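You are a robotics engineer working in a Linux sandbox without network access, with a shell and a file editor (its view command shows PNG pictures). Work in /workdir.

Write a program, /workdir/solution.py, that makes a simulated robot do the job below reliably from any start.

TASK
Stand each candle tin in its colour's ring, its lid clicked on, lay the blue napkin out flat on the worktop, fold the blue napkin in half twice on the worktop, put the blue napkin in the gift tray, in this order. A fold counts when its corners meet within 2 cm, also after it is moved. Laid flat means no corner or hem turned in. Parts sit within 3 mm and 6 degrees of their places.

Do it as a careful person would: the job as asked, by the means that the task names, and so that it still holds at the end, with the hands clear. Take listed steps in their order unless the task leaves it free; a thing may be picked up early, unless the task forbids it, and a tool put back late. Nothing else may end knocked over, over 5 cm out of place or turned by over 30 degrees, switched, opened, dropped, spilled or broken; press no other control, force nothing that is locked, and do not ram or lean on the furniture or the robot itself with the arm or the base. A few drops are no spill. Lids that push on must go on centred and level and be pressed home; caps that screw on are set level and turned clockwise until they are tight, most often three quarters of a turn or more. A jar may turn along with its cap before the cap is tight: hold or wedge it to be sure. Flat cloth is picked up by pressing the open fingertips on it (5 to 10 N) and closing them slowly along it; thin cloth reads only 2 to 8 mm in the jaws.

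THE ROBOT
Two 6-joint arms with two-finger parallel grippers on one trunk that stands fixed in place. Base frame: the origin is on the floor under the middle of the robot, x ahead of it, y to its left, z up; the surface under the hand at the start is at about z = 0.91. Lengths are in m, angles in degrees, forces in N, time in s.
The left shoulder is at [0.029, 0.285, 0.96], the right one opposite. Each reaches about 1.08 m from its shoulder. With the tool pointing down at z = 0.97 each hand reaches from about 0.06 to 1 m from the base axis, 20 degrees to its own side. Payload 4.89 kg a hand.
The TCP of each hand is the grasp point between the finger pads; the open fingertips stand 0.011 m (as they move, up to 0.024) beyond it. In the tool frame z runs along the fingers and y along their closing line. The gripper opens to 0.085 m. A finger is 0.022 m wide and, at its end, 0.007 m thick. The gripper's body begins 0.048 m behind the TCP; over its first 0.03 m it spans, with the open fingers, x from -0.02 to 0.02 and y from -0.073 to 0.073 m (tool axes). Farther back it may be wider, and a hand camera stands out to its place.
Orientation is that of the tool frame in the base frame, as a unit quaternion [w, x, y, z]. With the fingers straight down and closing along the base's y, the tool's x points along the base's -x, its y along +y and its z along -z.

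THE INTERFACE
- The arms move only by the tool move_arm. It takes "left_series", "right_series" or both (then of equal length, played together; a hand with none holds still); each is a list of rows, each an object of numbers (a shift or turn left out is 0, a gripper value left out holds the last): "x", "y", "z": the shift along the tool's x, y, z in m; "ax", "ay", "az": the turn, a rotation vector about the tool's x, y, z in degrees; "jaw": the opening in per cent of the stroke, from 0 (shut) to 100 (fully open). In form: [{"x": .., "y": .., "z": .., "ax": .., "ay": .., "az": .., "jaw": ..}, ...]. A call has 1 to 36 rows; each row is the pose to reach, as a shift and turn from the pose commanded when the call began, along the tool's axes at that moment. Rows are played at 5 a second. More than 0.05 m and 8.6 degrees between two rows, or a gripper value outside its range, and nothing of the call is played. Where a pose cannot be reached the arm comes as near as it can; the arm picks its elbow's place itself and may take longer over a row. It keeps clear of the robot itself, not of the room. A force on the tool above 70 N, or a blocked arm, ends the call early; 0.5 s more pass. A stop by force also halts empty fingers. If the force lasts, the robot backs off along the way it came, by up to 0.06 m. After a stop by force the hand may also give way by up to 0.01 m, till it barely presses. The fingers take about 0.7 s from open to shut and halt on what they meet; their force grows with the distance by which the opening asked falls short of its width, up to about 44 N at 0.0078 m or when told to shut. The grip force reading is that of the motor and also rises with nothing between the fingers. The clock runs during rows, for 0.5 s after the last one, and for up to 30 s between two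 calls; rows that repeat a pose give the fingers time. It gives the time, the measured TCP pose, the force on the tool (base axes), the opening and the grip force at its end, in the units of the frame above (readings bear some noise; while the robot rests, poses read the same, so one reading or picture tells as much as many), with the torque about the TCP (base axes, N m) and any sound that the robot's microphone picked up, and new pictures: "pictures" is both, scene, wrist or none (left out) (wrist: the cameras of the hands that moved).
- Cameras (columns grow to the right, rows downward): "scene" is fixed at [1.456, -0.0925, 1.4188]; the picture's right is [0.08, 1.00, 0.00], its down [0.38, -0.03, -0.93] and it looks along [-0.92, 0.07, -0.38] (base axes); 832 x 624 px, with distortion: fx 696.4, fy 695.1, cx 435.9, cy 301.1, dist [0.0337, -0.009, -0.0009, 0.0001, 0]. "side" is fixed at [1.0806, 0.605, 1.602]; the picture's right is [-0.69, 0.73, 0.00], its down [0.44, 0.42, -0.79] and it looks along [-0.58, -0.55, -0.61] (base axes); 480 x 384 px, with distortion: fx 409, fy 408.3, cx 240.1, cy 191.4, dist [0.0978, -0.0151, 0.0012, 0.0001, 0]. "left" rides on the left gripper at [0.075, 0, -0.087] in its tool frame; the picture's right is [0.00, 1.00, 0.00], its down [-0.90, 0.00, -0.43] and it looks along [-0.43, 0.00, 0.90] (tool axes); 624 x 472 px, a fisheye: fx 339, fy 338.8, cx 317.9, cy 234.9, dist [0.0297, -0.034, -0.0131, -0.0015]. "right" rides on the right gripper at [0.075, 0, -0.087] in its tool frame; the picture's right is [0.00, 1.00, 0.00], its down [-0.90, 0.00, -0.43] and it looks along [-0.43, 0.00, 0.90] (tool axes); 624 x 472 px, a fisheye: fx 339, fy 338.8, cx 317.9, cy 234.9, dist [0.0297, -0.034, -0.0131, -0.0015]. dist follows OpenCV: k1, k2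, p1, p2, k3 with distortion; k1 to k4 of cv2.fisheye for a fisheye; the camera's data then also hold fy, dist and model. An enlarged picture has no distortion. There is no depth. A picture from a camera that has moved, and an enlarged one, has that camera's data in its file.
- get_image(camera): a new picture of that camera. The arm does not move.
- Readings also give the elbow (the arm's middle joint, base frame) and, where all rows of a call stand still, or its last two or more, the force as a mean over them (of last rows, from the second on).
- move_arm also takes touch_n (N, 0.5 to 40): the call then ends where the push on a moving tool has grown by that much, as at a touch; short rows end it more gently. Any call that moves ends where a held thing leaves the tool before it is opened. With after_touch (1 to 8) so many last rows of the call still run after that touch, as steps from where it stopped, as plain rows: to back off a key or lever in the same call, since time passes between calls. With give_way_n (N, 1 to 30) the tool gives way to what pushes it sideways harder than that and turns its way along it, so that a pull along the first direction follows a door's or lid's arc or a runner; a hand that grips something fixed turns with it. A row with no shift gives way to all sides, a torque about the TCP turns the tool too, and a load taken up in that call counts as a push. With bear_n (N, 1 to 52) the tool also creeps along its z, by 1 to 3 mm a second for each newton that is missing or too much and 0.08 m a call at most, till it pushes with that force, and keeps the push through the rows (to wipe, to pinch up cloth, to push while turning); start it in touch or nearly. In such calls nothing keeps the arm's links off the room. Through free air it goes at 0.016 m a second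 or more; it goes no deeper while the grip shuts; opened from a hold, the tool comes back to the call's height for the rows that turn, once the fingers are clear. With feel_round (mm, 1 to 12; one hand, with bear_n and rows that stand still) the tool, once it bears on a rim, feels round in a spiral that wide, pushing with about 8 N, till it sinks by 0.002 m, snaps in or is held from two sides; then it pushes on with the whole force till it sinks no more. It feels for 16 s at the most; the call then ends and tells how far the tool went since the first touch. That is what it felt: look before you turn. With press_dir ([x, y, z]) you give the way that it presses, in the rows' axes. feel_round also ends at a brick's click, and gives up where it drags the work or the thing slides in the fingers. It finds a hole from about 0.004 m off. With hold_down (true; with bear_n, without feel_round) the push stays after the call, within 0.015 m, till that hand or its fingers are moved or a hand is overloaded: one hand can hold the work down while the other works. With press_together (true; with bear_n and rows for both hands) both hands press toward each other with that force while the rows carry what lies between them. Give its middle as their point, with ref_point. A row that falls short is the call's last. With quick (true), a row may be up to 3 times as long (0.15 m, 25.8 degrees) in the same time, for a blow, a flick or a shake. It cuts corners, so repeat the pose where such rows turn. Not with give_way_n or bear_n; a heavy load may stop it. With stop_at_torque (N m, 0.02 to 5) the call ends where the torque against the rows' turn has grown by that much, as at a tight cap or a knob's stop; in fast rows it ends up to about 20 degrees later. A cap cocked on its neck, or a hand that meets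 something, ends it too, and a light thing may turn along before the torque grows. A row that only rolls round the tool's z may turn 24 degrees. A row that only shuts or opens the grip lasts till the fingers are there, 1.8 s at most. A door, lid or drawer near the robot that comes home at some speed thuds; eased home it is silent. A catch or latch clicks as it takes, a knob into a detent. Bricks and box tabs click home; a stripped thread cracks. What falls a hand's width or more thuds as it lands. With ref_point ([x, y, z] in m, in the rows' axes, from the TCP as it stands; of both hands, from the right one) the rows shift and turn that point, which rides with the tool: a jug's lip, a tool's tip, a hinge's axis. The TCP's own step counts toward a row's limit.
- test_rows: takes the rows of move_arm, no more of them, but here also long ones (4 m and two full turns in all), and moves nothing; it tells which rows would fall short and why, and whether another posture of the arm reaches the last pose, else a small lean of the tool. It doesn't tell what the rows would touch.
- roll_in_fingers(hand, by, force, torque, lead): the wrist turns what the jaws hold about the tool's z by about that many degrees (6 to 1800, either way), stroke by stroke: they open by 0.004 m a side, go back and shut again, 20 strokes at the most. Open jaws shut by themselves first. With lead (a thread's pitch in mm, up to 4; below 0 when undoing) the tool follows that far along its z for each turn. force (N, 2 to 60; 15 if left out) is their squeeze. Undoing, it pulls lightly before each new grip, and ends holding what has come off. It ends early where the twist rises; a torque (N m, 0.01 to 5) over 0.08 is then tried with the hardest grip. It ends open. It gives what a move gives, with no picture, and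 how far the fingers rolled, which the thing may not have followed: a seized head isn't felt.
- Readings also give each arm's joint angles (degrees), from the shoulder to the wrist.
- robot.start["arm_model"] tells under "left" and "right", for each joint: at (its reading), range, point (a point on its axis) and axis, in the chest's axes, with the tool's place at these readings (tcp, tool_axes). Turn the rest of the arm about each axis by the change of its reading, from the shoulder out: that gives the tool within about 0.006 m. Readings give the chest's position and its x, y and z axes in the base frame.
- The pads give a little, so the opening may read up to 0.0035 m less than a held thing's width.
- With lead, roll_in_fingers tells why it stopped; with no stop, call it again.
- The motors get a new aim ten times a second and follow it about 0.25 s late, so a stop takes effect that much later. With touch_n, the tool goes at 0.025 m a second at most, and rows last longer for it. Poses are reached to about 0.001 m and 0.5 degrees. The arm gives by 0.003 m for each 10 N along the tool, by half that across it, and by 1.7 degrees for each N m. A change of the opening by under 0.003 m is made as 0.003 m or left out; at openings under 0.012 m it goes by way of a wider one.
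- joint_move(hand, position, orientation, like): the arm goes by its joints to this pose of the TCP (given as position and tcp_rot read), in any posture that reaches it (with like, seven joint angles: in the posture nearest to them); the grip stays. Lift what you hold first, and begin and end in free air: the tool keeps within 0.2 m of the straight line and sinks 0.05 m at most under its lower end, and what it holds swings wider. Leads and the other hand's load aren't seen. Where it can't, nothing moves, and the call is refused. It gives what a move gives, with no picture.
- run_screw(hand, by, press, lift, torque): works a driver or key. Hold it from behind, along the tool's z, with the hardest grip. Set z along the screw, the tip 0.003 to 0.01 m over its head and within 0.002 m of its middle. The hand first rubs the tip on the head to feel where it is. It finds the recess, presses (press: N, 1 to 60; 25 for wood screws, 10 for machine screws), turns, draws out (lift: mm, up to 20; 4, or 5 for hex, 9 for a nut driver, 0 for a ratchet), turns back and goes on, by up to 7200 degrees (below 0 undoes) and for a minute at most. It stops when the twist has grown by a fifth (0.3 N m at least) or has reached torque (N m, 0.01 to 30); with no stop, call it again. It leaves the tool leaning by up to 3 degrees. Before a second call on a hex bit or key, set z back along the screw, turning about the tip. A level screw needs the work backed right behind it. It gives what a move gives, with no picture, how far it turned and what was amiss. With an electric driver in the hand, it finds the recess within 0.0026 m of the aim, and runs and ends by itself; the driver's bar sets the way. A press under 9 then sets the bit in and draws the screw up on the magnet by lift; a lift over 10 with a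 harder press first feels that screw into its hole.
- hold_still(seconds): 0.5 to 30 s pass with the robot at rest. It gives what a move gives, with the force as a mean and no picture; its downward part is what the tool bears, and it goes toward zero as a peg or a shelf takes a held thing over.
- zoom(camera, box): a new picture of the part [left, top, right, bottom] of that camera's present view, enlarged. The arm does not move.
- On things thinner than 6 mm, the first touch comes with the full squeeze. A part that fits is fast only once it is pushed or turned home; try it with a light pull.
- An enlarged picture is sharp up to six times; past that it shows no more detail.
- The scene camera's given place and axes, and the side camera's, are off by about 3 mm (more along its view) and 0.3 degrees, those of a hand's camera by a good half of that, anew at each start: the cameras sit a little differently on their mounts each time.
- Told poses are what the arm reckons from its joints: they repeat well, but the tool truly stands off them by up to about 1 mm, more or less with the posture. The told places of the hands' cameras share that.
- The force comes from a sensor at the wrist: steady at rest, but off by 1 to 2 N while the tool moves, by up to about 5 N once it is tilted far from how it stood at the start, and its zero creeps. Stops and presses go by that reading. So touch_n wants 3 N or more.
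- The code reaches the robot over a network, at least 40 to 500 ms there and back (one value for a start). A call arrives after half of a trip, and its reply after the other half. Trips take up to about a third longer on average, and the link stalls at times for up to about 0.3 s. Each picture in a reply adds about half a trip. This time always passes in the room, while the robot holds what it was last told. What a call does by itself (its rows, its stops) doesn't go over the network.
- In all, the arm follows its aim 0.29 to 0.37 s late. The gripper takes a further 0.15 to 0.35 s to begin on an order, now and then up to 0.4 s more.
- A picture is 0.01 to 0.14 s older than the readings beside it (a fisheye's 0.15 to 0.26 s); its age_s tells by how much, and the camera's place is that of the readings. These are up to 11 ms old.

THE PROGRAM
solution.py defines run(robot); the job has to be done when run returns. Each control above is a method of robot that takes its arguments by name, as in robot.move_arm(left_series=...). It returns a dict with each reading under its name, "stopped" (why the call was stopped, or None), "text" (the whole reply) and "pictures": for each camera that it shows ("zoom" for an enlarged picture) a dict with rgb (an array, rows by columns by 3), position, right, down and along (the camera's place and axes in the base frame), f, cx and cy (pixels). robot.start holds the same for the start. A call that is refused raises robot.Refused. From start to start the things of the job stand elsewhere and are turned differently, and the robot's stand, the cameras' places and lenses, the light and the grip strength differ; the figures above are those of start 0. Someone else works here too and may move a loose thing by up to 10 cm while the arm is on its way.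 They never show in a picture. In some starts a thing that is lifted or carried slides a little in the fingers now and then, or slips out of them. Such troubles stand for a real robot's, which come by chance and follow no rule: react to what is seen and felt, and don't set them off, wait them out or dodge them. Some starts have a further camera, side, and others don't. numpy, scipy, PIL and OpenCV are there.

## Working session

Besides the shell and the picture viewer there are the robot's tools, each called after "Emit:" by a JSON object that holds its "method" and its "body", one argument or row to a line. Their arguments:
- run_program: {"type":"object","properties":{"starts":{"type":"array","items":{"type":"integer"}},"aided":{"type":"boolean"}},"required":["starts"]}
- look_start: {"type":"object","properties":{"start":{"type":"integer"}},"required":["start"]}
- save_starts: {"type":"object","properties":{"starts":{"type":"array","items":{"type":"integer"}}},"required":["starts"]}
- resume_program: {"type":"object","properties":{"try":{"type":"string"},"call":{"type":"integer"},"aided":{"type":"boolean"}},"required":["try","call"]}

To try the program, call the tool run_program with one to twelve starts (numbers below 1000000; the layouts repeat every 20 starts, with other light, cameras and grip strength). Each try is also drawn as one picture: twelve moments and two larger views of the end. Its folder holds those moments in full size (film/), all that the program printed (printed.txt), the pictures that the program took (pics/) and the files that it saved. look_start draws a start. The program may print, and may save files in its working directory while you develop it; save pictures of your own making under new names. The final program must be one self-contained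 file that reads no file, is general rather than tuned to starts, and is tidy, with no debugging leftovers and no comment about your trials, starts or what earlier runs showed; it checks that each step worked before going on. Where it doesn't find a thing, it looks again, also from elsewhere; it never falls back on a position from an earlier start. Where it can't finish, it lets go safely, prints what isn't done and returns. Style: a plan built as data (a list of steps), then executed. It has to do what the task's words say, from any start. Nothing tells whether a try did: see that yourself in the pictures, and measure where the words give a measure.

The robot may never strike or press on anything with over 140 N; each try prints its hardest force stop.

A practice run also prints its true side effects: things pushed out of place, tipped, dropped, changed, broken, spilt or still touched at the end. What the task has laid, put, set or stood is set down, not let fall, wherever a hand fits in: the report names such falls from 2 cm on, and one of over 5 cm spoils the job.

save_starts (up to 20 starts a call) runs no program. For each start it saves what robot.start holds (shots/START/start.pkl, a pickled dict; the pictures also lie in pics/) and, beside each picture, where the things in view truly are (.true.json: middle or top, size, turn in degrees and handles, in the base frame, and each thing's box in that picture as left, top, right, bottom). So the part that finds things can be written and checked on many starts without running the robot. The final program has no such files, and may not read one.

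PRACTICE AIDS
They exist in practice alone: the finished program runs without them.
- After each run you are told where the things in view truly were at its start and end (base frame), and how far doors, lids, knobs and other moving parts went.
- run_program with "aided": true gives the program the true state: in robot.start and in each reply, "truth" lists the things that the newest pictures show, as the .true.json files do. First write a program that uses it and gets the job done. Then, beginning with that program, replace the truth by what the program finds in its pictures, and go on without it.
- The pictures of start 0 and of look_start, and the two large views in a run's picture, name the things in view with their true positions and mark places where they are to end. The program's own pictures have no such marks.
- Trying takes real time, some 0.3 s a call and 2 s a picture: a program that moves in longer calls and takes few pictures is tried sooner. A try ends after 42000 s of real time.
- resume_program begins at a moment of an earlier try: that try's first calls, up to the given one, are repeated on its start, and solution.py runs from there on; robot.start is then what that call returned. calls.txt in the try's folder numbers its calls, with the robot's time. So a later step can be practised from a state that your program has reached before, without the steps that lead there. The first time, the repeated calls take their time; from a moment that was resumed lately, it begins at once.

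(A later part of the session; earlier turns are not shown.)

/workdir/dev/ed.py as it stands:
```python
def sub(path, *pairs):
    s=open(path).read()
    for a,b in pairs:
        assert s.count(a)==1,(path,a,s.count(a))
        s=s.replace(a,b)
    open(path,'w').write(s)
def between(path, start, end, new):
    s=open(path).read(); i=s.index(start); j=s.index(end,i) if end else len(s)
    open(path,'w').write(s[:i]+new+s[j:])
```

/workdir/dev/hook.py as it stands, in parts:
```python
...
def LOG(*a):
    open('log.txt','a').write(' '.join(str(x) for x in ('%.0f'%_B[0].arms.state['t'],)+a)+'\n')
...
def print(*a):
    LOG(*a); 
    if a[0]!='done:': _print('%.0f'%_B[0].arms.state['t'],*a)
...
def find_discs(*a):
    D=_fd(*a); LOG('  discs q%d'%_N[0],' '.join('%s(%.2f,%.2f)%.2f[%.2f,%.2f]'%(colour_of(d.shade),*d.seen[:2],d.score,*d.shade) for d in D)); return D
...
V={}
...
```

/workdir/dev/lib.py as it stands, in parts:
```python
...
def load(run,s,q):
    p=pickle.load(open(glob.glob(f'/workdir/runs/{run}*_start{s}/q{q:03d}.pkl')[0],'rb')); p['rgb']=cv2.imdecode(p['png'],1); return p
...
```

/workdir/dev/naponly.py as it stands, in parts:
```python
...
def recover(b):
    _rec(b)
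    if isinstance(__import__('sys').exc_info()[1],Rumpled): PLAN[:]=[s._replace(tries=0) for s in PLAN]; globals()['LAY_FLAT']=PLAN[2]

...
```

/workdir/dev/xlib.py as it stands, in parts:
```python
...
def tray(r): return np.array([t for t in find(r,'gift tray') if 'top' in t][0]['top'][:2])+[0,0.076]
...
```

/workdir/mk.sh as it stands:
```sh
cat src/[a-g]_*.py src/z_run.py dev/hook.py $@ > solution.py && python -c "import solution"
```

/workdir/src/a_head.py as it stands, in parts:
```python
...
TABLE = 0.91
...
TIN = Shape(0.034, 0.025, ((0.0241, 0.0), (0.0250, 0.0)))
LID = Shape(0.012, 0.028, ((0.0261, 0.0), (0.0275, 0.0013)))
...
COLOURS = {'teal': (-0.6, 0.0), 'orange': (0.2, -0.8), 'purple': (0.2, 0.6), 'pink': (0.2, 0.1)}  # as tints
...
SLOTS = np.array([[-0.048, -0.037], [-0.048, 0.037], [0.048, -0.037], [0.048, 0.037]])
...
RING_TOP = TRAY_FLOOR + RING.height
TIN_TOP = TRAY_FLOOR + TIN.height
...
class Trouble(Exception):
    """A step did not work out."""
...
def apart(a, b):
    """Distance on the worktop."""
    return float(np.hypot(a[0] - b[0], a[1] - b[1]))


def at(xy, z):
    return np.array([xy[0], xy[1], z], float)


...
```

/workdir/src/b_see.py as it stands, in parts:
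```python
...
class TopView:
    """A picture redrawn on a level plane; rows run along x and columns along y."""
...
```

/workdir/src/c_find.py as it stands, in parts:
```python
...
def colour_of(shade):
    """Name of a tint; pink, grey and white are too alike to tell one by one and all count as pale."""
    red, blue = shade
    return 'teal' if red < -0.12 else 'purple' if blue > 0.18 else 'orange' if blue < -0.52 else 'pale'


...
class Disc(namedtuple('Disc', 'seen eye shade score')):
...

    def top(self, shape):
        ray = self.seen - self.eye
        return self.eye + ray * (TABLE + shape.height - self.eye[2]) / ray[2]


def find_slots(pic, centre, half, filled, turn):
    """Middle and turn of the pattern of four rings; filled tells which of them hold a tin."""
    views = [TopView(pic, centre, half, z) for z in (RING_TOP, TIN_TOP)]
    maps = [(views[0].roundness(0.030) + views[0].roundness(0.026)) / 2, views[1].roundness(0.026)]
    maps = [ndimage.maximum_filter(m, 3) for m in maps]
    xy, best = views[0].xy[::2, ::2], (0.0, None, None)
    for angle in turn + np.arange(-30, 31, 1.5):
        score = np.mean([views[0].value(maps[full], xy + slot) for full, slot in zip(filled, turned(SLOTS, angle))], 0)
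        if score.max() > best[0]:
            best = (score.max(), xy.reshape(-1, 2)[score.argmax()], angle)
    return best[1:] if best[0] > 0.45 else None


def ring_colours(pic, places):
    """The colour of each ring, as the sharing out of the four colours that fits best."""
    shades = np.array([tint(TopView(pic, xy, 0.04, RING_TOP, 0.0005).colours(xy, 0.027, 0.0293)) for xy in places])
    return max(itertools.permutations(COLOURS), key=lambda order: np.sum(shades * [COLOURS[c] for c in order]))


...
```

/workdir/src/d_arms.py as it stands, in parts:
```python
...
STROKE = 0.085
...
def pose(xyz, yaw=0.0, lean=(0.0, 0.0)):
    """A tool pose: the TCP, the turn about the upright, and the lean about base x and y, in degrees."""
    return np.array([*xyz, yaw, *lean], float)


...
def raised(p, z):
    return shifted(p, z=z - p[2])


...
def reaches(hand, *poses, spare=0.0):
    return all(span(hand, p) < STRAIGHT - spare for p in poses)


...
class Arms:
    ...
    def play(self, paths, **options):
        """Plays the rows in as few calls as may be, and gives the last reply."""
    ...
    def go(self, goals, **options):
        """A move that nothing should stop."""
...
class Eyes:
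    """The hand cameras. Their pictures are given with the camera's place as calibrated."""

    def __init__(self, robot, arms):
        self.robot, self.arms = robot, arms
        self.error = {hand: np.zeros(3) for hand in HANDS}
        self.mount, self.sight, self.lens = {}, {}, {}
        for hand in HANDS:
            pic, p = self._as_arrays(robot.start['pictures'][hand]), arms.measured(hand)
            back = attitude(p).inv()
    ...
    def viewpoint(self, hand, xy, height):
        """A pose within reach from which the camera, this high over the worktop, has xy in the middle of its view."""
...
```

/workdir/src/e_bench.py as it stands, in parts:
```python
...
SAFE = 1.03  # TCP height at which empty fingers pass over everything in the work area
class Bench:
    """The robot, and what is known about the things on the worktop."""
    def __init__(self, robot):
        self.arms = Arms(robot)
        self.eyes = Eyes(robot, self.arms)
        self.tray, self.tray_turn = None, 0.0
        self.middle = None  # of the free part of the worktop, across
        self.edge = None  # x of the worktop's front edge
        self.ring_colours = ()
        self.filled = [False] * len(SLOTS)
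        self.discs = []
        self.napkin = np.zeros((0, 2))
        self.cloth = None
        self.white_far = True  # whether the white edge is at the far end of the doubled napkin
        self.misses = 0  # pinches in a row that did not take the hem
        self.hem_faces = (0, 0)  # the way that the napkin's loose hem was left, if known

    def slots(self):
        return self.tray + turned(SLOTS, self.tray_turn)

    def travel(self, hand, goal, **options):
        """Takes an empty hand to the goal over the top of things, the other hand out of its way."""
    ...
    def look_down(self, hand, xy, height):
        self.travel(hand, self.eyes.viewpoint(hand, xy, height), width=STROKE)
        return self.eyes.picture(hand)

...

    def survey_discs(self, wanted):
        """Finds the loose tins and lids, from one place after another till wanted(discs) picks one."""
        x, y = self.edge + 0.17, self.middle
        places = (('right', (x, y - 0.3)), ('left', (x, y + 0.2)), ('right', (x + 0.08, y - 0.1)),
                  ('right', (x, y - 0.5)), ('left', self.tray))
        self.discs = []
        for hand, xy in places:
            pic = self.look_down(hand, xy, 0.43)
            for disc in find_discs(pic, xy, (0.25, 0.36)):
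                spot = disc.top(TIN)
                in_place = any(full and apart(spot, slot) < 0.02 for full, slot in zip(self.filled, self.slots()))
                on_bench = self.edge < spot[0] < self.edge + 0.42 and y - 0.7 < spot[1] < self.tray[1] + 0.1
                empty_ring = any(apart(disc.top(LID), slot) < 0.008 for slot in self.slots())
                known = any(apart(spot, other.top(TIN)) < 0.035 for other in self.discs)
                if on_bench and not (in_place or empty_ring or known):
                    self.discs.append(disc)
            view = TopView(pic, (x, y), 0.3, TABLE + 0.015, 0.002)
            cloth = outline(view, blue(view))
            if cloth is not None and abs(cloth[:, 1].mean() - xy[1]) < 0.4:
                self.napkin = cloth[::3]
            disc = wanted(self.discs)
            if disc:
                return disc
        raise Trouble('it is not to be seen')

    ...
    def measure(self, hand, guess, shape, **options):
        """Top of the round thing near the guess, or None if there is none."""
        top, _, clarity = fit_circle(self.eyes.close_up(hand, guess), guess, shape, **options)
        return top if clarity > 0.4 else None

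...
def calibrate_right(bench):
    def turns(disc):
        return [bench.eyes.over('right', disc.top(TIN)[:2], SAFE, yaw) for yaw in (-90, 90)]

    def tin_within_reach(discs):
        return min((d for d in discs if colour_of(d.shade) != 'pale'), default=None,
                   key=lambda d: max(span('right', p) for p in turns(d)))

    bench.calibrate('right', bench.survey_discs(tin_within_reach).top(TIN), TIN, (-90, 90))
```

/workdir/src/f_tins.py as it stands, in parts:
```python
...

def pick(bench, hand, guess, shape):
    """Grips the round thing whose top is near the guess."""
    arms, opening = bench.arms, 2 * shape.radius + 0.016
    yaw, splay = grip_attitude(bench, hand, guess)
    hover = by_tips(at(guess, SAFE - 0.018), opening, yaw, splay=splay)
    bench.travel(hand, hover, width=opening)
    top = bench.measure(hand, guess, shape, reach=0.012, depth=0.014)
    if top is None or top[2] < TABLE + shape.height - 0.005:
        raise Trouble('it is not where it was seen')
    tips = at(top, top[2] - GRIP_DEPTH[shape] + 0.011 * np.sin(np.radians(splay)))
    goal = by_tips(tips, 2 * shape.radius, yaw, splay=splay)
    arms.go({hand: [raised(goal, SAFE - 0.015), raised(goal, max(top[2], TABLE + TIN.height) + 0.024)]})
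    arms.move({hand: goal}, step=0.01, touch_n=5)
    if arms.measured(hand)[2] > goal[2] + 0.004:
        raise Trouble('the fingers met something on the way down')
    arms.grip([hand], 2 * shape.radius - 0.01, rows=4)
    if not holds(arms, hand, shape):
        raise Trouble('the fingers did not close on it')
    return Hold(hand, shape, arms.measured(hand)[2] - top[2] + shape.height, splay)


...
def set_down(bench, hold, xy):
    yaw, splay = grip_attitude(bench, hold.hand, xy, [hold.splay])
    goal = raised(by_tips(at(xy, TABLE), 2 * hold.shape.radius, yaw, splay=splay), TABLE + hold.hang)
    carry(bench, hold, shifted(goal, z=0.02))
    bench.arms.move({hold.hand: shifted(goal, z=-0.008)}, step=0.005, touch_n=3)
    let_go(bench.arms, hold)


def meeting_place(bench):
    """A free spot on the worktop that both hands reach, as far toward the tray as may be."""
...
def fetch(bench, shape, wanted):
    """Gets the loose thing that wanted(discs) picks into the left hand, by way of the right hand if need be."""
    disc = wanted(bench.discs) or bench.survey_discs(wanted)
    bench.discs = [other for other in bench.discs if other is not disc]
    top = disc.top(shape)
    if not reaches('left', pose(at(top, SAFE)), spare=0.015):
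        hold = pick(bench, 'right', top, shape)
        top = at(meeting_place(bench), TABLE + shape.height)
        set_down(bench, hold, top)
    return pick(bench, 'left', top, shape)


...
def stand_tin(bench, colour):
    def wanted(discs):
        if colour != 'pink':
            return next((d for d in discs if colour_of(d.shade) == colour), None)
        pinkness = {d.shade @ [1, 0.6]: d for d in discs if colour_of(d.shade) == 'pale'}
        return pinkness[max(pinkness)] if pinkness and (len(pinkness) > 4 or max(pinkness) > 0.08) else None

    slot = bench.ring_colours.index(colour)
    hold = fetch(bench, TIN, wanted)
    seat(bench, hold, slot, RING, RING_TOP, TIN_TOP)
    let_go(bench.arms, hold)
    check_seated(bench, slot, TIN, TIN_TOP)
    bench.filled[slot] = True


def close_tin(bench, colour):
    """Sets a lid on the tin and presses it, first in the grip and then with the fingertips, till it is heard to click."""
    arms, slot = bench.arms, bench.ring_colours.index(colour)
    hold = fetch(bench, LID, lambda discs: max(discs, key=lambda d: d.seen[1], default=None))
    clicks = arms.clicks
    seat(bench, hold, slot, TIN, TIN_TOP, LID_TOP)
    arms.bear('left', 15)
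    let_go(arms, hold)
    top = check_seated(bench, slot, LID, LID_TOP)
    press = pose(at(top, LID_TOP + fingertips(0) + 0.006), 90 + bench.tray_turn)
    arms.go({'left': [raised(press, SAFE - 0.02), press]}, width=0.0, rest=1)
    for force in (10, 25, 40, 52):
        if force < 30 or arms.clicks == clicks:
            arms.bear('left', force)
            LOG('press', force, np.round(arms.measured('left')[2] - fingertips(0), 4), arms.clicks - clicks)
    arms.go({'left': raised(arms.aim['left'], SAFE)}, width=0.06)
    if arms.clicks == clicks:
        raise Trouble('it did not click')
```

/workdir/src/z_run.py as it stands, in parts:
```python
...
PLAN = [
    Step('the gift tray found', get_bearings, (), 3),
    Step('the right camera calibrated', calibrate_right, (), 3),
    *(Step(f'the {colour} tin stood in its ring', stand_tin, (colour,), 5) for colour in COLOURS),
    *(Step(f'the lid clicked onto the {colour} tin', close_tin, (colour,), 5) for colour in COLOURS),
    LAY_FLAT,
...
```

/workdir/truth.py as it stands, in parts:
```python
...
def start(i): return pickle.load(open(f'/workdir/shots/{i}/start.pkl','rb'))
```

```bash
cd /workdir; python3 - <<'EOF'
import sys,glob,pickle,cv2,numpy as np
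sys.path.insert(0,'.')
import importlib.util
src=''.join(open(f).read() for f in sorted(glob.glob('src/[a-c]_*.py')))
exec(src)
import re
for d in sorted(glob.glob('runs/021_start*'))[:12]:
    p=pickle.load(open(d+'/q001.pkl','rb')); p['rgb']=cv2.imdecode(p['png'],1)
    L=open(d+'/log.txt').read()
    D=find_discs(p,np.array([.6,.45]),(.25,.3))
    line=[l for l in L.split('\n') if 'discs' in l][0]
    print(d[-3:],' '.join('%s%.2f[%.2f,%.2f]'%(colour_of(x.shade)[:2],x.score,*x.shade) for x in D),'|',' '.join(re.findall(r'pale\([-\d.,]*\)[\d.]*(\[[-\d.,]*\])',line)))
EOF
```

```text
201 pa0.91[0.00,-0.29] pa0.90[0.15,-0.41] pa0.82[0.01,-0.35] pa0.79[0.00,-0.29] pa0.60[0.00,-0.00] | [0.07,-0.14] [0.02,-0.10] [0.12,-0.23] [0.14,-0.24] [0.38,-0.08]
204 pa0.92[0.08,-0.33] pa0.90[0.15,-0.38] pa0.87[0.14,-0.36] pa0.86[0.09,-0.32] | [0.16,-0.23] [0.16,-0.23] [0.14,-0.14] [0.42,-0.09] [0.14,-0.17]
206 pa0.91[0.04,-0.36] pa0.90[0.26,-0.50] pa0.84[0.04,-0.35] pa0.82[0.11,-0.41] | [0.00,-0.02] [0.12,-0.15] [0.14,-0.24] [0.12,-0.23] [0.30,-0.08]
208 pa0.92[0.01,-0.24] pa0.91[0.22,-0.44] pa0.84[0.02,-0.24] pa0.78[0.07,-0.31] | [0.01,-0.02] [0.01,-0.01] [0.13,-0.17] [0.16,-0.22] [0.38,-0.09]
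210 pa0.93[0.21,-0.38] pa0.92[0.06,-0.33] pa0.88[0.04,-0.33] pa0.78[0.20,-0.37] pa0.58[0.00,-0.20] | [0.00,0.00] [0.00,-0.13] [0.17,-0.24] [0.18,-0.09] [0.14,-0.19]
211 pa0.93[0.22,-0.41] pa0.92[0.26,-0.48] pa0.87[0.28,-0.49] pa0.78[0.22,-0.39] pa0.51[0.18,-0.19] | [0.15,-0.21] [0.20,-0.32] [0.19,-0.31] [0.46,-0.15] [0.17,-0.22]
212 pa0.93[0.19,-0.40] pa0.89[0.26,-0.51] pa0.85[0.22,-0.44] pa0.76[0.26,-0.48] pa0.61[0.12,-0.18] pa0.54[0.00,-0.17] | [0.11,-0.15] [0.16,-0.22] [0.36,-0.08] [0.15,-0.24] [0.13,-0.18]
214 or0.87[0.24,-0.53] pa0.87[0.23,-0.45] pa0.85[0.26,-0.51] or0.69[0.31,-0.61] pa0.55[0.11,-0.17] | [0.05,-0.15] [0.19,-0.25] [0.20,-0.24] [0.15,-0.19] [0.21,-0.10]
215 pa0.90[0.20,-0.42] or0.86[0.28,-0.56] pa0.84[0.24,-0.47] or0.72[0.29,-0.52] pa0.69[0.03,-0.19] pa0.65[0.13,-0.21] | [0.00,-0.01] [0.09,-0.13] [0.14,-0.22] [0.11,-0.16] [0.37,-0.08]
216 pa0.92[0.09,-0.29] pa0.92[0.13,-0.31] pa0.88[0.10,-0.27] pa0.84[0.09,-0.28] pa0.60[-0.00,-0.09] | [0.07,-0.13] [-0.02,-0.00] [0.11,-0.21] [0.34,-0.06] [0.08,-0.19]
217 pa0.92[0.23,-0.38] pa0.91[0.24,-0.38] pa0.88[0.31,-0.49] pa0.73[0.30,-0.45] | [0.00,0.00] [0.14,-0.21] [0.11,-0.22] [0.11,-0.19] [0.33,-0.08]
218 pa0.91[0.00,-0.12] pa0.90[0.00,-0.07] pa0.90[0.00,-0.12] pa0.79[0.00,-0.14] pa0.56[0.00,-0.00] | [0.06,-0.10] [0.12,-0.21] [0.08,-0.12] [0.11,-0.18] [0.35,-0.06]
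```

```bash
cd /workdir && python3 - <<'EOF'
import re,glob,numpy as np
A={}
for f in glob.glob('runs/0[12]*_start*/log.txt')+glob.glob('runs/009_start*/log.txt'):
    for l in open(f):
        if 'discs q' in l:
            for c,x,y,s,r,b in re.findall(r'(\w+)\(([-\d.]+),([-\d.]+)\)([\d.]+)\[([-\d.]+),([-\d.]+)\]',l):
                if float(y)<-.1:
                    r,b=float(r),float(b)
                    if c=='pale': c='pink' if r+.6*b>.08 else 'lid'
                    A.setdefault(c,[]).append((r,b,r+.6*b,float(s)))
for c,v in A.items():
    v=np.array(v); print(c,len(v)); print(np.round(np.percentile(v,[0,2,10,50,90,98,100],axis=0).T,2))
EOF
python3 -c "
import json,glob
f=glob.glob('shots/0/pics/*scene*.true.json')[0]; d=json.load(open(f)); d=d if isinstance(d,list) else list(d.values())[0]
print([t for t in d if 'tin' in t['name']][::4])"
```

```text
lid 465
[[-0.02  0.    0.    0.12  0.16  0.19  0.21]
 [-0.32 -0.27 -0.24 -0.18 -0.06  0.    0.01]
 [-0.08 -0.05 -0.03  0.    0.04  0.05  0.07]
 [ 0.66  0.73  0.79  0.89  0.95  0.96  0.97]]
purple 109
[[0.25 0.27 0.32 0.37 0.4  0.42 0.44]
 [0.32 0.34 0.39 0.44 0.46 0.47 0.48]
 [0.45 0.47 0.58 0.63 0.65 0.67 0.68]
 [0.86 0.87 0.91 0.92 0.93 0.93 0.94]]
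orange 96
[[ 0.1   0.1   0.22  0.34  0.44  0.47  0.48]
 [-1.23 -1.07 -1.02 -0.77 -0.65 -0.61 -0.58]
 [-0.27 -0.27 -0.23 -0.13 -0.08 -0.07 -0.05]
 [ 0.85  0.85  0.86  0.89  0.92  0.92  0.92]]
teal 105
[[-0.74 -0.73 -0.6  -0.51 -0.42 -0.38 -0.37]
 [-0.17 -0.14 -0.14 -0.1  -0.08 -0.07 -0.07]
 [-0.8  -0.8  -0.65 -0.57 -0.48 -0.44 -0.43]
 [ 0.87  0.91  0.92  0.93  0.95  0.95  0.95]]
pink 109
[[ 0.17  0.18  0.26  0.38  0.43  0.47  0.48]
 [-0.15 -0.12 -0.11 -0.08 -0.05 -0.04 -0.04]
 [ 0.12  0.13  0.23  0.33  0.39  0.4   0.43]
 [ 0.74  0.77  0.8   0.84  0.86  0.89  0.89]]Traceback (most recent call last):
  File "<string>", line 4, in <module>
    print([t for t in d if 'tin' in t['name']][::4])
                      ^
TypeError: 'float' object is not iterable
```

```bash
cd /workdir && cp src/f_tins.py dev/f_v2.py.txt && cp src/e_bench.py dev/e_v2.py.txt && cat > dev/e11.py <<'EOF'

# drop experiment: only observe
_carry=carry
def carry(bench,hold,goal):
    where=V.pop('drop',None) if hold.hand=='left' else None
    if where is None: return _carry(bench,hold,goal)
    arms=bench.arms; start=arms.aim['left']; z=max(TABLE+.075+hold.hang,goal[2])
    arms.go({'left':raised(start,z)})
    a,b=raised(start,z),raised(goal,z); n=int(np.linalg.norm((b-a)[:3])/.045)+1; n=max(n,int(abs(b[3]-a[3])/8)+1)
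    rows=[a+(b-a)*(i+1)/n for i in range(n)]
    y=bench.napkin[:,1].mean()+where[1] if where[0]=='heap' else goal[1]+where[1]
    k=int(np.argmin([abs(r[1]-y) for r in rows]))
    arms.play({'left':[(r,None if i<k else 2*hold.shape.radius+.01) for i,r in enumerate(rows[:k+3])]})
    arms.robot.hold_still(seconds=1)
    xy=rows[k][:2]; bench.travel('left',bench.eyes.viewpoint('left',xy,.25),width=STROKE)
    r=arms.robot.get_image(camera='left'); V['n']=V.get('n',0)+1
    cv2.imwrite('d%d.jpg'%V['n'],r['pictures']['left']['rgb'][:330,120:510,::-1])
    near=min([t for t in r['truth'] if 'tin' in t['name'] and (('lid' in t['name'])==(hold.shape is LID))],key=lambda t:apart(t.get('centre',t.get('middle')),xy))
    LOG('DROP',where,np.round(xy,3),{k:v for k,v in near.items() if k!='box'})
    raise Trouble('dropped')
def run(robot):
    global _SCENE
    b=Bench(robot); rng=np.random.default_rng(int(abs(robot.start['pictures']['left']['f'])*1000))
    for i,s in enumerate(PLAN[:10]):
        if i in (2,4,6,8): V['drop']=('heap',rng.uniform(-.1,.08)) if i in (2,6) else ('tray',rng.uniform(-.2,0))
        if i>=6 and not b.filled[b.ring_colours.index(s.arguments[0])]: continue
        for n in range(4):
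            try: s.action(b,*s.arguments); LOG('done:',s.outcome); break
            except Trouble as t: LOG('trouble',s.outcome,t); recover(b)
    LOG('cal real',round(_time.time()-_T0))
EOF
cat > /tmp/ed2.py <<'EOF'
import sys; sys.path.insert(0,'dev')
from ed import *
sub('src/c_find.py',('''    def top(self, shape):
        ray = self.seen - self.eye
        return self.eye + ray * (TABLE + shape.height - self.eye[2]) / ray[2]
''','''    def top(self, z):
        """Where it is if it is at this height."""
        ray = self.seen - self.eye
        return self.eye + ray * (z - self.eye[2]) / ray[2]
'''),
('''    """Name of a tint; pink, grey and white are too alike to tell one by one and all count as pale."""
    red, blue = shade
    return 'teal' if red < -0.12 else 'purple' if blue > 0.18 else 'orange' if blue < -0.52 else 'pale'
''','''    """Name of a tint; bare metal counts as pale."""
    red, blue = shade
    tests = {'teal': red < -0.12, 'purple': blue > 0.18, 'orange': blue < -0.5, 'pink': red + 0.6 * blue > 0.09}
    return next((colour for colour, fits in tests.items() if fits), 'pale')
'''),
("maps[full], xy + slot) for full, slot in zip(filled,","maps[full > 0], xy + slot) for full, slot in zip(filled,"))
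E='src/e_bench.py'
sub(E,("self.filled = [False] * len(SLOTS)","self.filled = [0] * len(SLOTS)  # 1 with its tin, 2 with its lid too"),
("tin_within_reach).top(TIN), TIN","tin_within_reach).top(TABLE + TIN.height), TIN"),
("disc.top(TIN)[:2], SAFE, yaw) for yaw","disc.seen[:2], SAFE, yaw) for yaw"))
between(E,'    def survey_discs(','            view = TopView(pic, (x, y), 0.3','''    def in_place(self, disc):
        """Whether this is just an empty ring, or a tin or a lid that has been put in its place."""
        return any(apart(disc.top(TIN_TOP if full else RING_TOP), slot) < (0.012 if full else 0.008)
                   and (full != 1 or colour_of(disc.shade) != 'pale')
                   for slot, full in zip(self.slots(), self.filled))

    def survey_discs(self, wanted):
        """Finds the loose tins and lids, from one place after another till wanted(discs) picks one."""
        x, y = self.edge + 0.17, self.middle
        places = [('right', (x, y - 0.3)), ('left', (x, y + 0.25)), ('right', (x + 0.08, y - 0.1)),
                  ('right', (x, y - 0.5)), ('left', self.tray)]
        if self.strayed:
            places.insert(0, places.pop(1))
        self.discs, self.strayed = [], False
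        for hand, xy in places:
            pic = self.look_down(hand, xy, 0.43)
            for disc in find_discs(pic, xy, (0.25, 0.36)):
                on_bench = self.edge < disc.seen[0] < self.edge + 0.42 and y - 0.7 < disc.seen[1] < self.tray[1] + 0.1
                known = any(apart(disc.seen, other.seen) < 0.035 for other in self.discs)
                if on_bench and not (known or self.in_place(disc)):
                    self.discs.append(disc)
''')
sub(E,("        self.discs = []\n        self.napkin","        self.discs = []\n        self.strayed = False  # whether one has left the left hand without reaching its place\n        self.napkin"))
F='src/f_tins.py'
sub(F,('''def pick(bench, hand, guess, shape):
    """Grips the round thing whose top is near the guess."""
    arms, opening = bench.arms, 2 * shape.radius + 0.016
''','''def pick(bench, hand, disc, shape):
    """Grips the round thing, which may stand on the worktop or on something else."""
    arms, opening = bench.arms, 2 * shape.radius + 0.016
    guess, *higher = (disc.top(TABLE + shape.height + rise) for rise in (0, 0.02, 0.04))
'''),
('''    top = bench.measure(hand, guess, shape, reach=0.012, depth=0.014)
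    if top is None or top[2] < TABLE + shape.height - 0.005:
        raise Trouble('it is not where it was seen')
''','''    tops = (bench.measure(hand, place, shape, reach=0.012, depth=0.014) for place in (guess, *higher))
    top = next((top for top in tops if top is not None and top[2] > guess[2] - 0.005), None)
    if top is None:
        raise Trouble('it is not where it was seen')
'''),
('''    top = disc.top(shape)
    if not reaches('left', pose(at(top, SAFE)), spare=0.015):
        hold = pick(bench, 'right', top, shape)
        top = at(meeting_place(bench), TABLE + shape.height)
        set_down(bench, hold, top)
    return pick(bench, 'left', top, shape)
''','''    if not reaches('left', pose(at(disc.seen, SAFE)), spare=0.015):
        hold, xy = pick(bench, 'right', disc, shape), meeting_place(bench)
        set_down(bench, hold, xy)
        disc = disc._replace(seen=at(xy, TABLE), eye=at(xy, SAFE))
    bench.strayed = disc.seen[1] > bench.middle
    hold = pick(bench, 'left', disc, shape)
    bench.strayed = True
    return hold
'''),
('''        if colour != 'pink':
            return next((d for d in discs if colour_of(d.shade) == colour), None)
        pinkness = {d.shade @ [1, 0.6]: d for d in discs if colour_of(d.shade) == 'pale'}
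        return pinkness[max(pinkness)] if pinkness and (len(pinkness) > 4 or max(pinkness) > 0.08) else None
''','''        alike = [disc for disc in discs if colour_of(disc.shade) == colour]
        if colour == 'pink' and len(discs) + sum(bench.filled) >= 2 * len(SLOTS):
            alike += [disc for disc in discs if colour_of(disc.shade) == 'pale']  # it is the pinkest of them
        return max(alike, key=lambda disc: disc.shade @ COLOURS[colour], default=None)
'''),
("    bench.filled[slot] = True\n","    bench.filled[slot], bench.strayed = 1, False\n"),
("        raise Trouble('it did not click')\n","        raise Trouble('it did not click')\n    bench.filled[slot], bench.strayed = 2, False\n"))
EOF
python3 /tmp/ed2.py && grep -n 'top(TIN)\|top(LID)\|top(shape)' src/*.py; ./mk.sh dev/e11.py
```

```text
(no output)
```

Emit:
{"method": "run_program", "body": {
  "starts": [240,241,243,245,247,252,253,257],
  "aided": true
}}

```text
start 240: the program ran to its end; ended at 505 s after 265 calls; force stops 0; side effects: none; picture: runs/025_start240/film.png
truly, at the start (base frame, m): candle tin middle [0.529, -0.453, 0.927], turned -87.0 degrees; candle tin middle [0.504, -0.334, 0.927], turned 94.0 degrees; candle tin middle [0.674, -0.12, 0.927], turned -10.0 degrees; candle tin middle [0.695, -0.254, 0.927], turned 95.0 degrees; tin lid middle [0.529, -0.182, 0.916], turned -97.0 degrees; tin lid middle [0.582, -0.378, 0.916], turned -171.0 degrees; tin lid middle [0.614, -0.256, 0.916], turned -177.0 degrees; tin lid middle [0.674, -0.405, 0.916], turned 171.0 degrees; blue napkin middle [0.613, 0.075, 0.928], its own corners [[0.638, 0.116, 0.911], [0.683, 0.031, 0.911], [0.551, -0.025, 0.911], [0.522, 0.183, 0.911]], 30% lying open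; worktop top [0.85, 0.12, 0.91], turned -90.0 degrees; gift tray top [0.605, 0.364, 0.914], turned -90.0 degrees; gift tray middle [0.605, 0.44, 0.922], turned -90.0 degrees; whelk shell middle [0.761, 0.372, 0.923], turned 64.0 degrees; scallop shell middle [0.776, 0.316, 0.919], turned -134.0 degrees; cockle shell middle [0.76, 0.422, 0.921], turned -74.0 degrees; cockle shell middle [0.821, 0.378, 0.922], turned -137.0 degrees
truly, at the end (base frame, m): candle tin middle [0.652, 0.573, 0.932], turned -82.0 degrees; candle tin middle [0.652, 0.501, 0.932], turned 95.0 degrees; candle tin middle [0.559, 0.573, 0.932], turned -10.0 degrees; candle tin middle [0.558, 0.501, 0.932], turned 99.0 degrees; tin lid middle [0.577, 0.127, 0.926], turned -114.0 degrees; tin lid middle [0.582, -0.378, 0.916], turned -171.0 degrees; tin lid middle [0.614, -0.256, 0.916], turned -177.0 degrees; tin lid middle [0.674, -0.405, 0.916], turned 171.0 degrees; blue napkin middle [0.613, 0.078, 0.925], its own corners [[0.638, 0.116, 0.911], [0.684, 0.033, 0.911], [0.534, -0.027, 0.911], [0.527, 0.192, 0.912]], 33% lying open; worktop top [0.85, 0.12, 0.91], turned -90.0 degrees; gift tray top [0.605, 0.364, 0.914], turned -90.0 degrees; scallop shell middle [0.768, 0.488, 0.92], turned -86.0 degrees; whelk shell middle [0.83, 0.491, 0.926], turned -51.0 degrees; cockle shell middle [0.76, 0.422, 0.921], turned -74.0 degrees; scallop shell middle [0.829, 0.435, 0.919], turned 153.0 degrees; wooden shell tray middle [0.825, 0.4, 0.919], turned -90.0 degrees
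truly, parts that move: kitchen scale tare button slides from 0 (shut) to 2 (open) mm: -0 at the start, -0 to -0 on the way, -0 at the end; top linen drawer unit drawer slides from 0 (shut) to 475 (open) mm: -0 at the start, -0 to -0 on the way, -0 at the end; second linen drawer unit drawer slides from 0 (shut) to 475 (open) mm: 0 at the start, 0 to 0 on the way, 0 at the end

start 241: the program ran to its end; ended at 666 s after 311 calls; force stops 0; side effects: none; picture: runs/025_start241/film.png
truly, at the start (base frame, m): candle tin middle [0.621, -0.212, 0.927], turned 77.0 degrees; candle tin middle [0.581, -0.293, 0.927], turned 34.0 degrees; candle tin middle [0.832, -0.077, 0.927], turned 98.0 degrees; candle tin middle [0.669, -0.129, 0.927], turned 7.0 degrees; tin lid middle [0.572, -0.41, 0.916], turned -17.0 degrees; tin lid middle [0.571, -0.492, 0.916], turned 94.0 degrees; tin lid middle [0.702, -0.411, 0.916], turned -97.0 degrees; tin lid middle [0.729, -0.494, 0.916], turned 25.0 degrees; blue napkin middle [0.651, 0.013, 0.926], its own corners [[0.681, 0.071, 0.911], [0.717, -0.03, 0.911], [0.608, -0.084, 0.914], [0.569, 0.126, 0.911]], 29% lying open; worktop top [0.9, 0.12, 0.91], turned -90.0 degrees; gift tray top [0.655, 0.364, 0.914], turned -90.0 degrees; gift tray middle [0.655, 0.44, 0.922], turned -90.0 degrees; whelk shell middle [0.811, 0.372, 0.923], turned 64.0 degrees; scallop shell middle [0.826, 0.316, 0.919], turned -134.0 degrees; cockle shell middle [0.81, 0.422, 0.921], turned -74.0 degrees; whelk shell middle [0.885, 0.325, 0.926], turned 69.0 degrees
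truly, at the end (base frame, m): candle tin middle [0.702, 0.569, 0.932], turned 94.0 degrees; candle tin middle [0.7, 0.498, 0.932], turned 34.0 degrees; candle tin middle [0.608, 0.572, 0.932], turned 98.0 degrees; candle tin middle [0.606, 0.501, 0.932], turned 12.0 degrees; tin lid middle [0.572, -0.41, 0.916], turned -17.0 degrees; tin lid middle [0.571, -0.492, 0.916], turned 94.0 degrees; tin lid middle [0.593, 0.218, 0.916], turned -81.0 degrees; tin lid middle [0.729, -0.494, 0.916], turned 25.0 degrees; blue napkin middle [0.651, 0.013, 0.925], its own corners [[0.682, 0.071, 0.911], [0.717, -0.03, 0.911], [0.608, -0.083, 0.913], [0.569, 0.126, 0.911]], 29% lying open; worktop top [0.9, 0.12, 0.91], turned -90.0 degrees; gift tray top [0.65, 0.362, 0.914], turned -92.0 degrees; gift tray middle [0.652, 0.438, 0.922], turned -92.0 degrees; kitchen scale tare button middle [0.804, 0.68, 0.929], slid to -0.0 (shut 0.0, open 0.002); scallop shell middle [0.818, 0.488, 0.92], turned -86.0 degrees; cockle shell middle [0.81, 0.422, 0.921], turned -74.0 degrees; whelk shell middle [0.88, 0.491, 0.926], turned -51.0 degrees
truly, parts that move: kitchen scale tare button slides from 0 (shut) to 2 (open) mm: -0 at the start, -0 to -0 on the way, -0 at the end; top linen drawer unit drawer slides from 0 (shut) to 475 (open) mm: -0 at the start, -0 to -0 on the way, -0 at the end

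start 243: the program ran to its end; ended at 498 s after 277 calls; force stops 0; side effects: none; picture: runs/025_start243/film.png
truly, at the start (base frame, m): candle tin middle [0.619, -0.154, 0.927], turned -116.0 degrees; candle tin middle [0.581, -0.239, 0.927], turned 128.0 degrees; candle tin middle [0.707, -0.15, 0.927], turned 179.0 degrees; candle tin middle [0.711, -0.231, 0.927], turned 145.0 degrees; tin lid middle [0.567, -0.336, 0.916], turned -94.0 degrees; tin lid middle [0.599, -0.452, 0.916], turned 166.0 degrees; tin lid middle [0.72, -0.352, 0.916], turned -64.0 degrees; tin lid middle [0.725, -0.453, 0.916], turned 92.0 degrees; blue napkin middle [0.674, 0.08, 0.924], its own corners [[0.713, 0.113, 0.911], [0.737, 0.02, 0.911], [0.607, 0.001, 0.911], [0.626, 0.218, 0.911]], 31% lying open; worktop top [0.9, 0.17, 0.91], turned -90.0 degrees; gift tray top [0.655, 0.414, 0.914], turned -90.0 degrees; gift tray middle [0.655, 0.49, 0.922], turned -90.0 degrees
truly, at the end (base frame, m): candle tin middle [0.704, 0.625, 0.932], turned -76.0 degrees; candle tin middle [0.704, 0.553, 0.932], turned 128.0 degrees; candle tin middle [0.61, 0.624, 0.932], turned -151.0 degrees; candle tin middle [0.611, 0.553, 0.932], turned 150.0 degrees; tin lid middle [0.575, 0.248, 0.916], turned -98.0 degrees; tin lid middle [0.599, -0.452, 0.916], turned 166.0 degrees; tin lid middle [0.72, -0.352, 0.916], turned -64.0 degrees; tin lid middle [0.725, -0.453, 0.916], turned 92.0 degrees; blue napkin middle [0.673, 0.082, 0.923], its own corners [[0.714, 0.114, 0.911], [0.737, 0.02, 0.911], [0.602, 0.001, 0.911], [0.626, 0.218, 0.911]], 32% lying open; worktop top [0.9, 0.17, 0.91], turned -90.0 degrees; gift tray top [0.659, 0.415, 0.914], turned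 -89.0 degrees; scallop shell middle [0.818, 0.538, 0.92], turned -86.0 degrees; whelk shell middle [0.88, 0.541, 0.926], turned -51.0 degrees; cockle shell middle [0.81, 0.472, 0.921], turned -74.0 degrees; scallop shell middle [0.879, 0.485, 0.919], turned 153.0 degrees; wooden shell tray middle [0.875, 0.45, 0.919], turned -90.0 degrees
truly, parts that move: kitchen scale tare button slides from 0 (shut) to 2 (open) mm: -0 at the start, -0 to -0 on the way, -0 at the end; top linen drawer unit drawer slides from 0 (shut) to 475 (open) mm: -0 at the start, -0 to -0 on the way, -0 at the end

start 245: the program ran to its end; ended at 694 s after 313 calls; force stops 0; side effects: none; picture: runs/025_start245/film.png
truly, at the start (base frame, m): candle tin middle [0.603, -0.361, 0.927], turned 167.0 degrees; candle tin middle [0.597, -0.454, 0.927], turned 135.0 degrees; candle tin middle [0.757, -0.227, 0.927], turned -35.0 degrees; candle tin middle [0.709, -0.372, 0.927], turned 35.0 degrees; tin lid middle [0.682, -0.494, 0.916], turned 12.0 degrees; tin lid middle [0.631, -0.594, 0.916], turned 29.0 degrees; tin lid middle [0.765, -0.456, 0.916], turned -172.0 degrees; tin lid middle [0.764, -0.583, 0.916], turned -133.0 degrees; blue napkin middle [0.721, -0.024, 0.924], its own corners [[0.763, 0.006, 0.911], [0.794, -0.084, 0.911], [0.615, -0.101, 0.911], [0.669, 0.106, 0.911]], 33% lying open; worktop top [0.95, 0.02, 0.91], turned -90.0 degrees; gift tray top [0.705, 0.264, 0.914], turned -90.0 degrees; gift tray middle [0.705, 0.34, 0.922], turned -90.0 degrees; whelk shell middle [0.86, 0.272, 0.923], turned 64.0 degrees; scallop shell middle [0.876, 0.216, 0.919], turned -134.0 degrees; cockle shell middle [0.86, 0.322, 0.921], turned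 -74.0 degrees
truly, at the end (base frame, m): candle tin middle [0.752, 0.474, 0.932], turned -151.0 degrees; candle tin middle [0.753, 0.401, 0.932], turned 135.0 degrees; candle tin middle [0.66, 0.473, 0.932], turned -34.0 degrees; candle tin middle [0.659, 0.401, 0.932], turned 38.0 degrees; tin lid middle [0.682, -0.494, 0.916], turned 12.0 degrees; tin lid middle [0.631, -0.594, 0.916], turned 29.0 degrees; tin lid middle [0.666, 0.053, 0.918], turned 173.0 degrees; tin lid middle [0.764, -0.583, 0.916], turned -133.0 degrees; blue napkin middle [0.719, -0.021, 0.922], its own corners [[0.763, 0.006, 0.911], [0.794, -0.082, 0.911], [0.589, -0.08, 0.911], [0.67, 0.107, 0.911]], 34% lying open; worktop top [0.95, 0.02, 0.91], turned -90.0 degrees; gift tray top [0.707, 0.265, 0.914], turned -90.0 degrees; gift tray middle [0.706, 0.341, 0.922], turned -90.0 degrees; kitchen scale tare button middle [0.854, 0.58, 0.929], slid to -0.0 (shut 0.0, open 0.002); scallop shell middle [0.868, 0.388, 0.92], turned -86.0 degrees; cockle shell middle [0.86, 0.322, 0.921], turned -74.0 degrees; whelk shell middle [0.93, 0.391, 0.926], turned -51.0 degrees
truly, parts that move: kitchen scale tare button slides from 0 (shut) to 2 (open) mm: -0 at the start, -0 to -0 on the way, -0 at the end; top linen drawer unit drawer slides from 0 (shut) to 475 (open) mm: -0 at the start, -0 to -0 on the way, -0 at the end

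start 247: the program ran to its end; ended at 542 s after 304 calls; force stops 0; side effects: none; picture: runs/025_start247/film.png
truly, at the start (base frame, m): candle tin middle [0.502, -0.166, 0.927], turned 44.0 degrees; candle tin middle [0.541, -0.283, 0.927], turned 179.0 degrees; candle tin middle [0.683, -0.153, 0.927], turned -151.0 degrees; candle tin middle [0.665, -0.25, 0.927], turned -171.0 degrees; tin lid middle [0.535, -0.359, 0.916], turned -86.0 degrees; tin lid middle [0.51, -0.497, 0.916], turned -85.0 degrees; tin lid middle [0.68, -0.368, 0.916], turned -55.0 degrees; tin lid middle [0.588, -0.487, 0.916], turned -79.0 degrees; blue napkin middle [0.624, 0.022, 0.924], its own corners [[0.65, 0.06, 0.911], [0.703, -0.018, 0.911], [0.595, -0.08, 0.911], [0.525, 0.096, 0.911]], 33% lying open; worktop top [0.85, 0.12, 0.91], turned -90.0 degrees; gift tray top [0.605, 0.364, 0.914], turned -90.0 degrees
truly, at the end (base frame, m): candle tin middle [0.657, 0.572, 0.932], turned 101.0 degrees; candle tin middle [0.656, 0.5, 0.932], turned 138.0 degrees; candle tin middle [0.564, 0.573, 0.932], turned -148.0 degrees; candle tin middle [0.562, 0.501, 0.932], turned -150.0 degrees; tin lid middle [0.585, 0.246, 0.93], turned -8.0 degrees; tin lid middle [0.51, -0.497, 0.916], turned -85.0 degrees; tin lid middle [0.68, -0.368, 0.916], turned -55.0 degrees; tin lid middle [0.588, -0.487, 0.916], turned -79.0 degrees; blue napkin middle [0.624, 0.022, 0.924], its own corners [[0.65, 0.06, 0.911], [0.703, -0.018, 0.911], [0.594, -0.08, 0.911], [0.525, 0.096, 0.911]], 33% lying open; worktop top [0.85, 0.12, 0.91], turned -90.0 degrees; gift tray top [0.608, 0.364, 0.914], turned -91.0 degrees; gift tray middle [0.609, 0.44, 0.922],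 turned -91.0 degrees; kitchen scale tare button middle [0.754, 0.68, 0.929], slid to -0.0 (shut 0.0, open 0.002); scallop shell middle [0.768, 0.488, 0.92], turned -86.0 degrees; cockle shell middle [0.76, 0.422, 0.921], turned -74.0 degrees; whelk shell middle [0.83, 0.491, 0.926], turned -51.0 degrees
truly, parts that move: kitchen scale tare button slides from 0 (shut) to 2 (open) mm: -0 at the start, -0 to -0 on the way, -0 at the end; top linen drawer unit drawer slides from 0 (shut) to 475 (open) mm: -0 at the start, -0 to -0 on the way, -0 at the end; second linen drawer unit drawer slides from 0 (shut) to 475 (open) mm: 0 at the start, 0 to 0 on the way, 0 at the end

start 252: the program ran to its end; ended at 611 s after 313 calls; force stops 0; side effects: none; picture: runs/025_start252/film.png
truly, at the start (base frame, m): candle tin middle [0.574, -0.284, 0.927], turned -104.0 degrees; candle tin middle [0.565, -0.378, 0.927], turned 134.0 degrees; candle tin middle [0.541, -0.488, 0.927], turned -23.0 degrees; candle tin middle [0.653, -0.337, 0.927], turned 3.0 degrees; tin lid middle [0.621, -0.484, 0.916], turned -97.0 degrees; tin lid middle [0.59, -0.574, 0.916], turned -89.0 degrees; tin lid middle [0.725, -0.436, 0.916], turned -168.0 degrees; tin lid middle [0.687, -0.585, 0.916], turned -119.0 degrees; blue napkin middle [0.707, -0.093, 0.929], its own corners [[0.732, -0.063, 0.911], [0.777, -0.11, 0.911], [0.655, -0.191, 0.911], [0.609, -0.011, 0.911]], 29% lying open; worktop top [0.9, 0.02, 0.91], turned -90.0 degrees; gift tray top [0.655, 0.264, 0.914], turned -90.0 degrees; gift tray middle [0.655, 0.34, 0.922], turned -90.0 degrees
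truly, at the end (base frame, m): candle tin middle [0.704, 0.474, 0.932], turned -107.0 degrees; candle tin middle [0.705, 0.401, 0.932], turned 135.0 degrees; candle tin middle [0.61, 0.473, 0.932], turned -22.0 degrees; candle tin middle [0.61, 0.402, 0.932], turned 5.0 degrees; tin lid middle [0.621, -0.484, 0.916], turned -97.0 degrees; tin lid middle [0.59, -0.574, 0.916], turned -89.0 degrees; tin lid middle [0.585, 0.158, 0.935], turned -173.0 degrees; tin lid middle [0.687, -0.585, 0.916], turned -119.0 degrees; blue napkin middle [0.707, -0.093, 0.929], its own corners [[0.732, -0.063, 0.911], [0.777, -0.11, 0.911], [0.655, -0.191, 0.911], [0.609, -0.011, 0.911]], 29% lying open; worktop top [0.9, 0.02, 0.91], turned -90.0 degrees; gift tray top [0.658, 0.265, 0.914], turned -90.0 degrees; gift tray middle [0.658, 0.341, 0.922], turned -90.0 degrees; kitchen scale tare button middle [0.804, 0.58, 0.929], slid to -0.0 (shut 0.0, open 0.002); scallop shell middle [0.818, 0.388, 0.92], turned -86.0 degrees; cockle shell middle [0.81, 0.322, 0.921], turned -74.0 degrees; whelk shell middle [0.88, 0.391, 0.926], turned -51.0 degrees
truly, parts that move: kitchen scale tare button slides from 0 (shut) to 2 (open) mm: -0 at the start, -0 to -0 on the way, -0 at the end; top linen drawer unit drawer slides from 0 (shut) to 475 (open) mm: -0 at the start, -0 to -0 on the way, -0 at the end

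start 253: the program ran to its end; ended at 539 s after 283 calls; force stops 0; side effects: none; picture: runs/025_start253/film.png
truly, at the start (base frame, m): candle tin middle [0.532, -0.223, 0.927], turned -34.0 degrees; candle tin middle [0.53, -0.393, 0.927], turned -121.0 degrees; candle tin middle [0.678, -0.313, 0.927], turned -17.0 degrees; candle tin middle [0.616, -0.407, 0.927], turned 96.0 degrees; tin lid middle [0.532, -0.476, 0.916], turned -83.0 degrees; tin lid middle [0.545, -0.552, 0.916], turned -89.0 degrees; tin lid middle [0.66, -0.495, 0.916], turned -85.0 degrees; tin lid middle [0.661, -0.585, 0.916], turned -75.0 degrees; blue napkin middle [0.601, -0.052, 0.928], its own corners [[0.647, -0.01, 0.911], [0.673, -0.11, 0.911], [0.554, -0.129, 0.911], [0.525, 0.077, 0.911]], 32% lying open; worktop top [0.85, 0.02, 0.91], turned -90.0 degrees; gift tray top [0.605, 0.264, 0.914], turned -90.0 degrees; gift tray middle [0.605, 0.34, 0.922], turned -90.0 degrees; tea towel middle [0.84, -0.425, 0.913], its own corners [[0.726, -0.592, 0.911], [0.731, -0.59, 0.913], [0.73, -0.583, 0.914], [0.73, -0.579, 0.916]], 27% lying open
truly, at the end (base frame, m): candle tin middle [0.524, -0.064, 0.935], turned -175.0 degrees; candle tin middle [0.653, 0.401, 0.932], turned -81.0 degrees; candle tin middle [0.558, 0.472, 0.932], turned -11.0 degrees; candle tin middle [0.559, 0.401, 0.932], turned 105.0 degrees; tin lid middle [0.596, 0.213, 0.921], turned -33.0 degrees; tin lid middle [0.545, -0.552, 0.916], turned -89.0 degrees; tin lid middle [0.66, -0.495, 0.916], turned -85.0 degrees; tin lid middle [0.661, -0.585, 0.916], turned -75.0 degrees; blue napkin middle [0.6, -0.047, 0.926], its own corners [[0.649, -0.009, 0.911], [0.673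, -0.109, 0.911], [0.541, -0.137, 0.913], [0.526, 0.079, 0.911]], 32% lying open; worktop top [0.85, 0.02, 0.91], turned -90.0 degrees; gift tray top [0.605, 0.264, 0.914], turned -90.0 degrees; scallop shell middle [0.768, 0.387, 0.92], turned -87.0 degrees; cockle shell middle [0.771, 0.322, 0.921], turned -76.0 degrees; whelk shell middle [0.844, 0.388, 0.926], turned -52.0 degrees; scallop shell middle [0.841, 0.333, 0.919], turned 151.0 degrees; whelk shell middle [0.771, 0.272, 0.923], turned 63.0 degrees
truly, parts that move: kitchen scale tare button slides from 0 (shut) to 2 (open) mm: -0 at the start, -0 to -0 on the way, -0 at the end; top linen drawer unit drawer slides from 0 (shut) to 475 (open) mm: -0 at the start, -0 to -0 on the way, -0 at the end

start 257: the program ran to its end; ended at 626 s after 271 calls; force stops 0; side effects: none; picture: runs/025_start257/film.png
truly, at the start (base frame, m): candle tin middle [0.469, -0.283, 0.927], turned -70.0 degrees; candle tin middle [0.547, -0.292, 0.927], turned 92.0 degrees; candle tin middle [0.637, -0.415, 0.927], turned 79.0 degrees; candle tin middle [0.614, -0.178, 0.927], turned 101.0 degrees; tin lid middle [0.5, -0.185, 0.916], turned 158.0 degrees; tin lid middle [0.583, -0.553, 0.916], turned -19.0 degrees; tin lid middle [0.543, -0.41, 0.916], turned -25.0 degrees; tin lid middle [0.637, -0.318, 0.916], turned -86.0 degrees; blue napkin middle [0.576, 0.012, 0.927], its own corners [[0.615, 0.032, 0.911], [0.647, -0.049, 0.911], [0.52, -0.062, 0.911], [0.527, 0.127, 0.911]], 32% lying open; worktop top [0.8, 0.07, 0.91], turned -90.0 degrees; gift tray top [0.555, 0.314, 0.914], turned -90.0 degrees; tea towel middle [0.79, -0.375, 0.913], its own corners [[0.676, -0.542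, 0.911], [0.681, -0.54, 0.913], [0.68, -0.534, 0.914], [0.68, -0.529, 0.916]], 27% lying open; gift tray middle [0.555, 0.39, 0.922], turned -90.0 degrees; whelk shell middle [0.711, 0.322, 0.923], turned 64.0 degrees; scallop shell middle [0.726, 0.266, 0.919], turned -134.0 degrees; top linen drawer unit drawer middle [0.642, -0.305, 0.776], slid to -0.0 (shut 0.0, open 0.475)
truly, at the end (base frame, m): candle tin middle [0.602, 0.523, 0.932], turned 12.0 degrees; candle tin middle [0.602, 0.451, 0.932], turned 92.0 degrees; candle tin middle [0.508, 0.523, 0.932], turned 79.0 degrees; candle tin middle [0.508, 0.452, 0.932], turned 101.0 degrees; tin lid middle [0.537, 0.075, 0.925], turned 154.0 degrees; tin lid middle [0.583, -0.553, 0.916], turned -19.0 degrees; tin lid middle [0.543, -0.41, 0.916], turned -25.0 degrees; tin lid middle [0.637, -0.318, 0.916], turned -86.0 degrees; blue napkin middle [0.576, 0.014, 0.923], its own corners [[0.616, 0.032, 0.911], [0.648, -0.048, 0.911], [0.512, -0.062, 0.911], [0.531, 0.128, 0.911]], 34% lying open; worktop top [0.8, 0.07, 0.91], turned -90.0 degrees; gift tray top [0.555, 0.314, 0.914], turned -90.0 degrees; scallop shell middle [0.718, 0.438, 0.92], turned -86.0 degrees; whelk shell middle [0.78, 0.441, 0.926], turned -51.0 degrees; cockle shell middle [0.71, 0.372, 0.921], turned -74.0 degrees; scallop shell middle [0.779, 0.385, 0.919], turned 153.0 degrees; wooden shell tray middle [0.775, 0.35, 0.919], turned -90.0 degrees
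truly, parts that move: top linen drawer unit drawer slides from 0 (shut) to 475 (open) mm: -0 at the start, -0 to -0 on the way, -0 at the end; kitchen scale tare button slides from 0 (shut) to 2 (open) mm: -0 at the start, -0 to -0 on the way, -0 at the end
```

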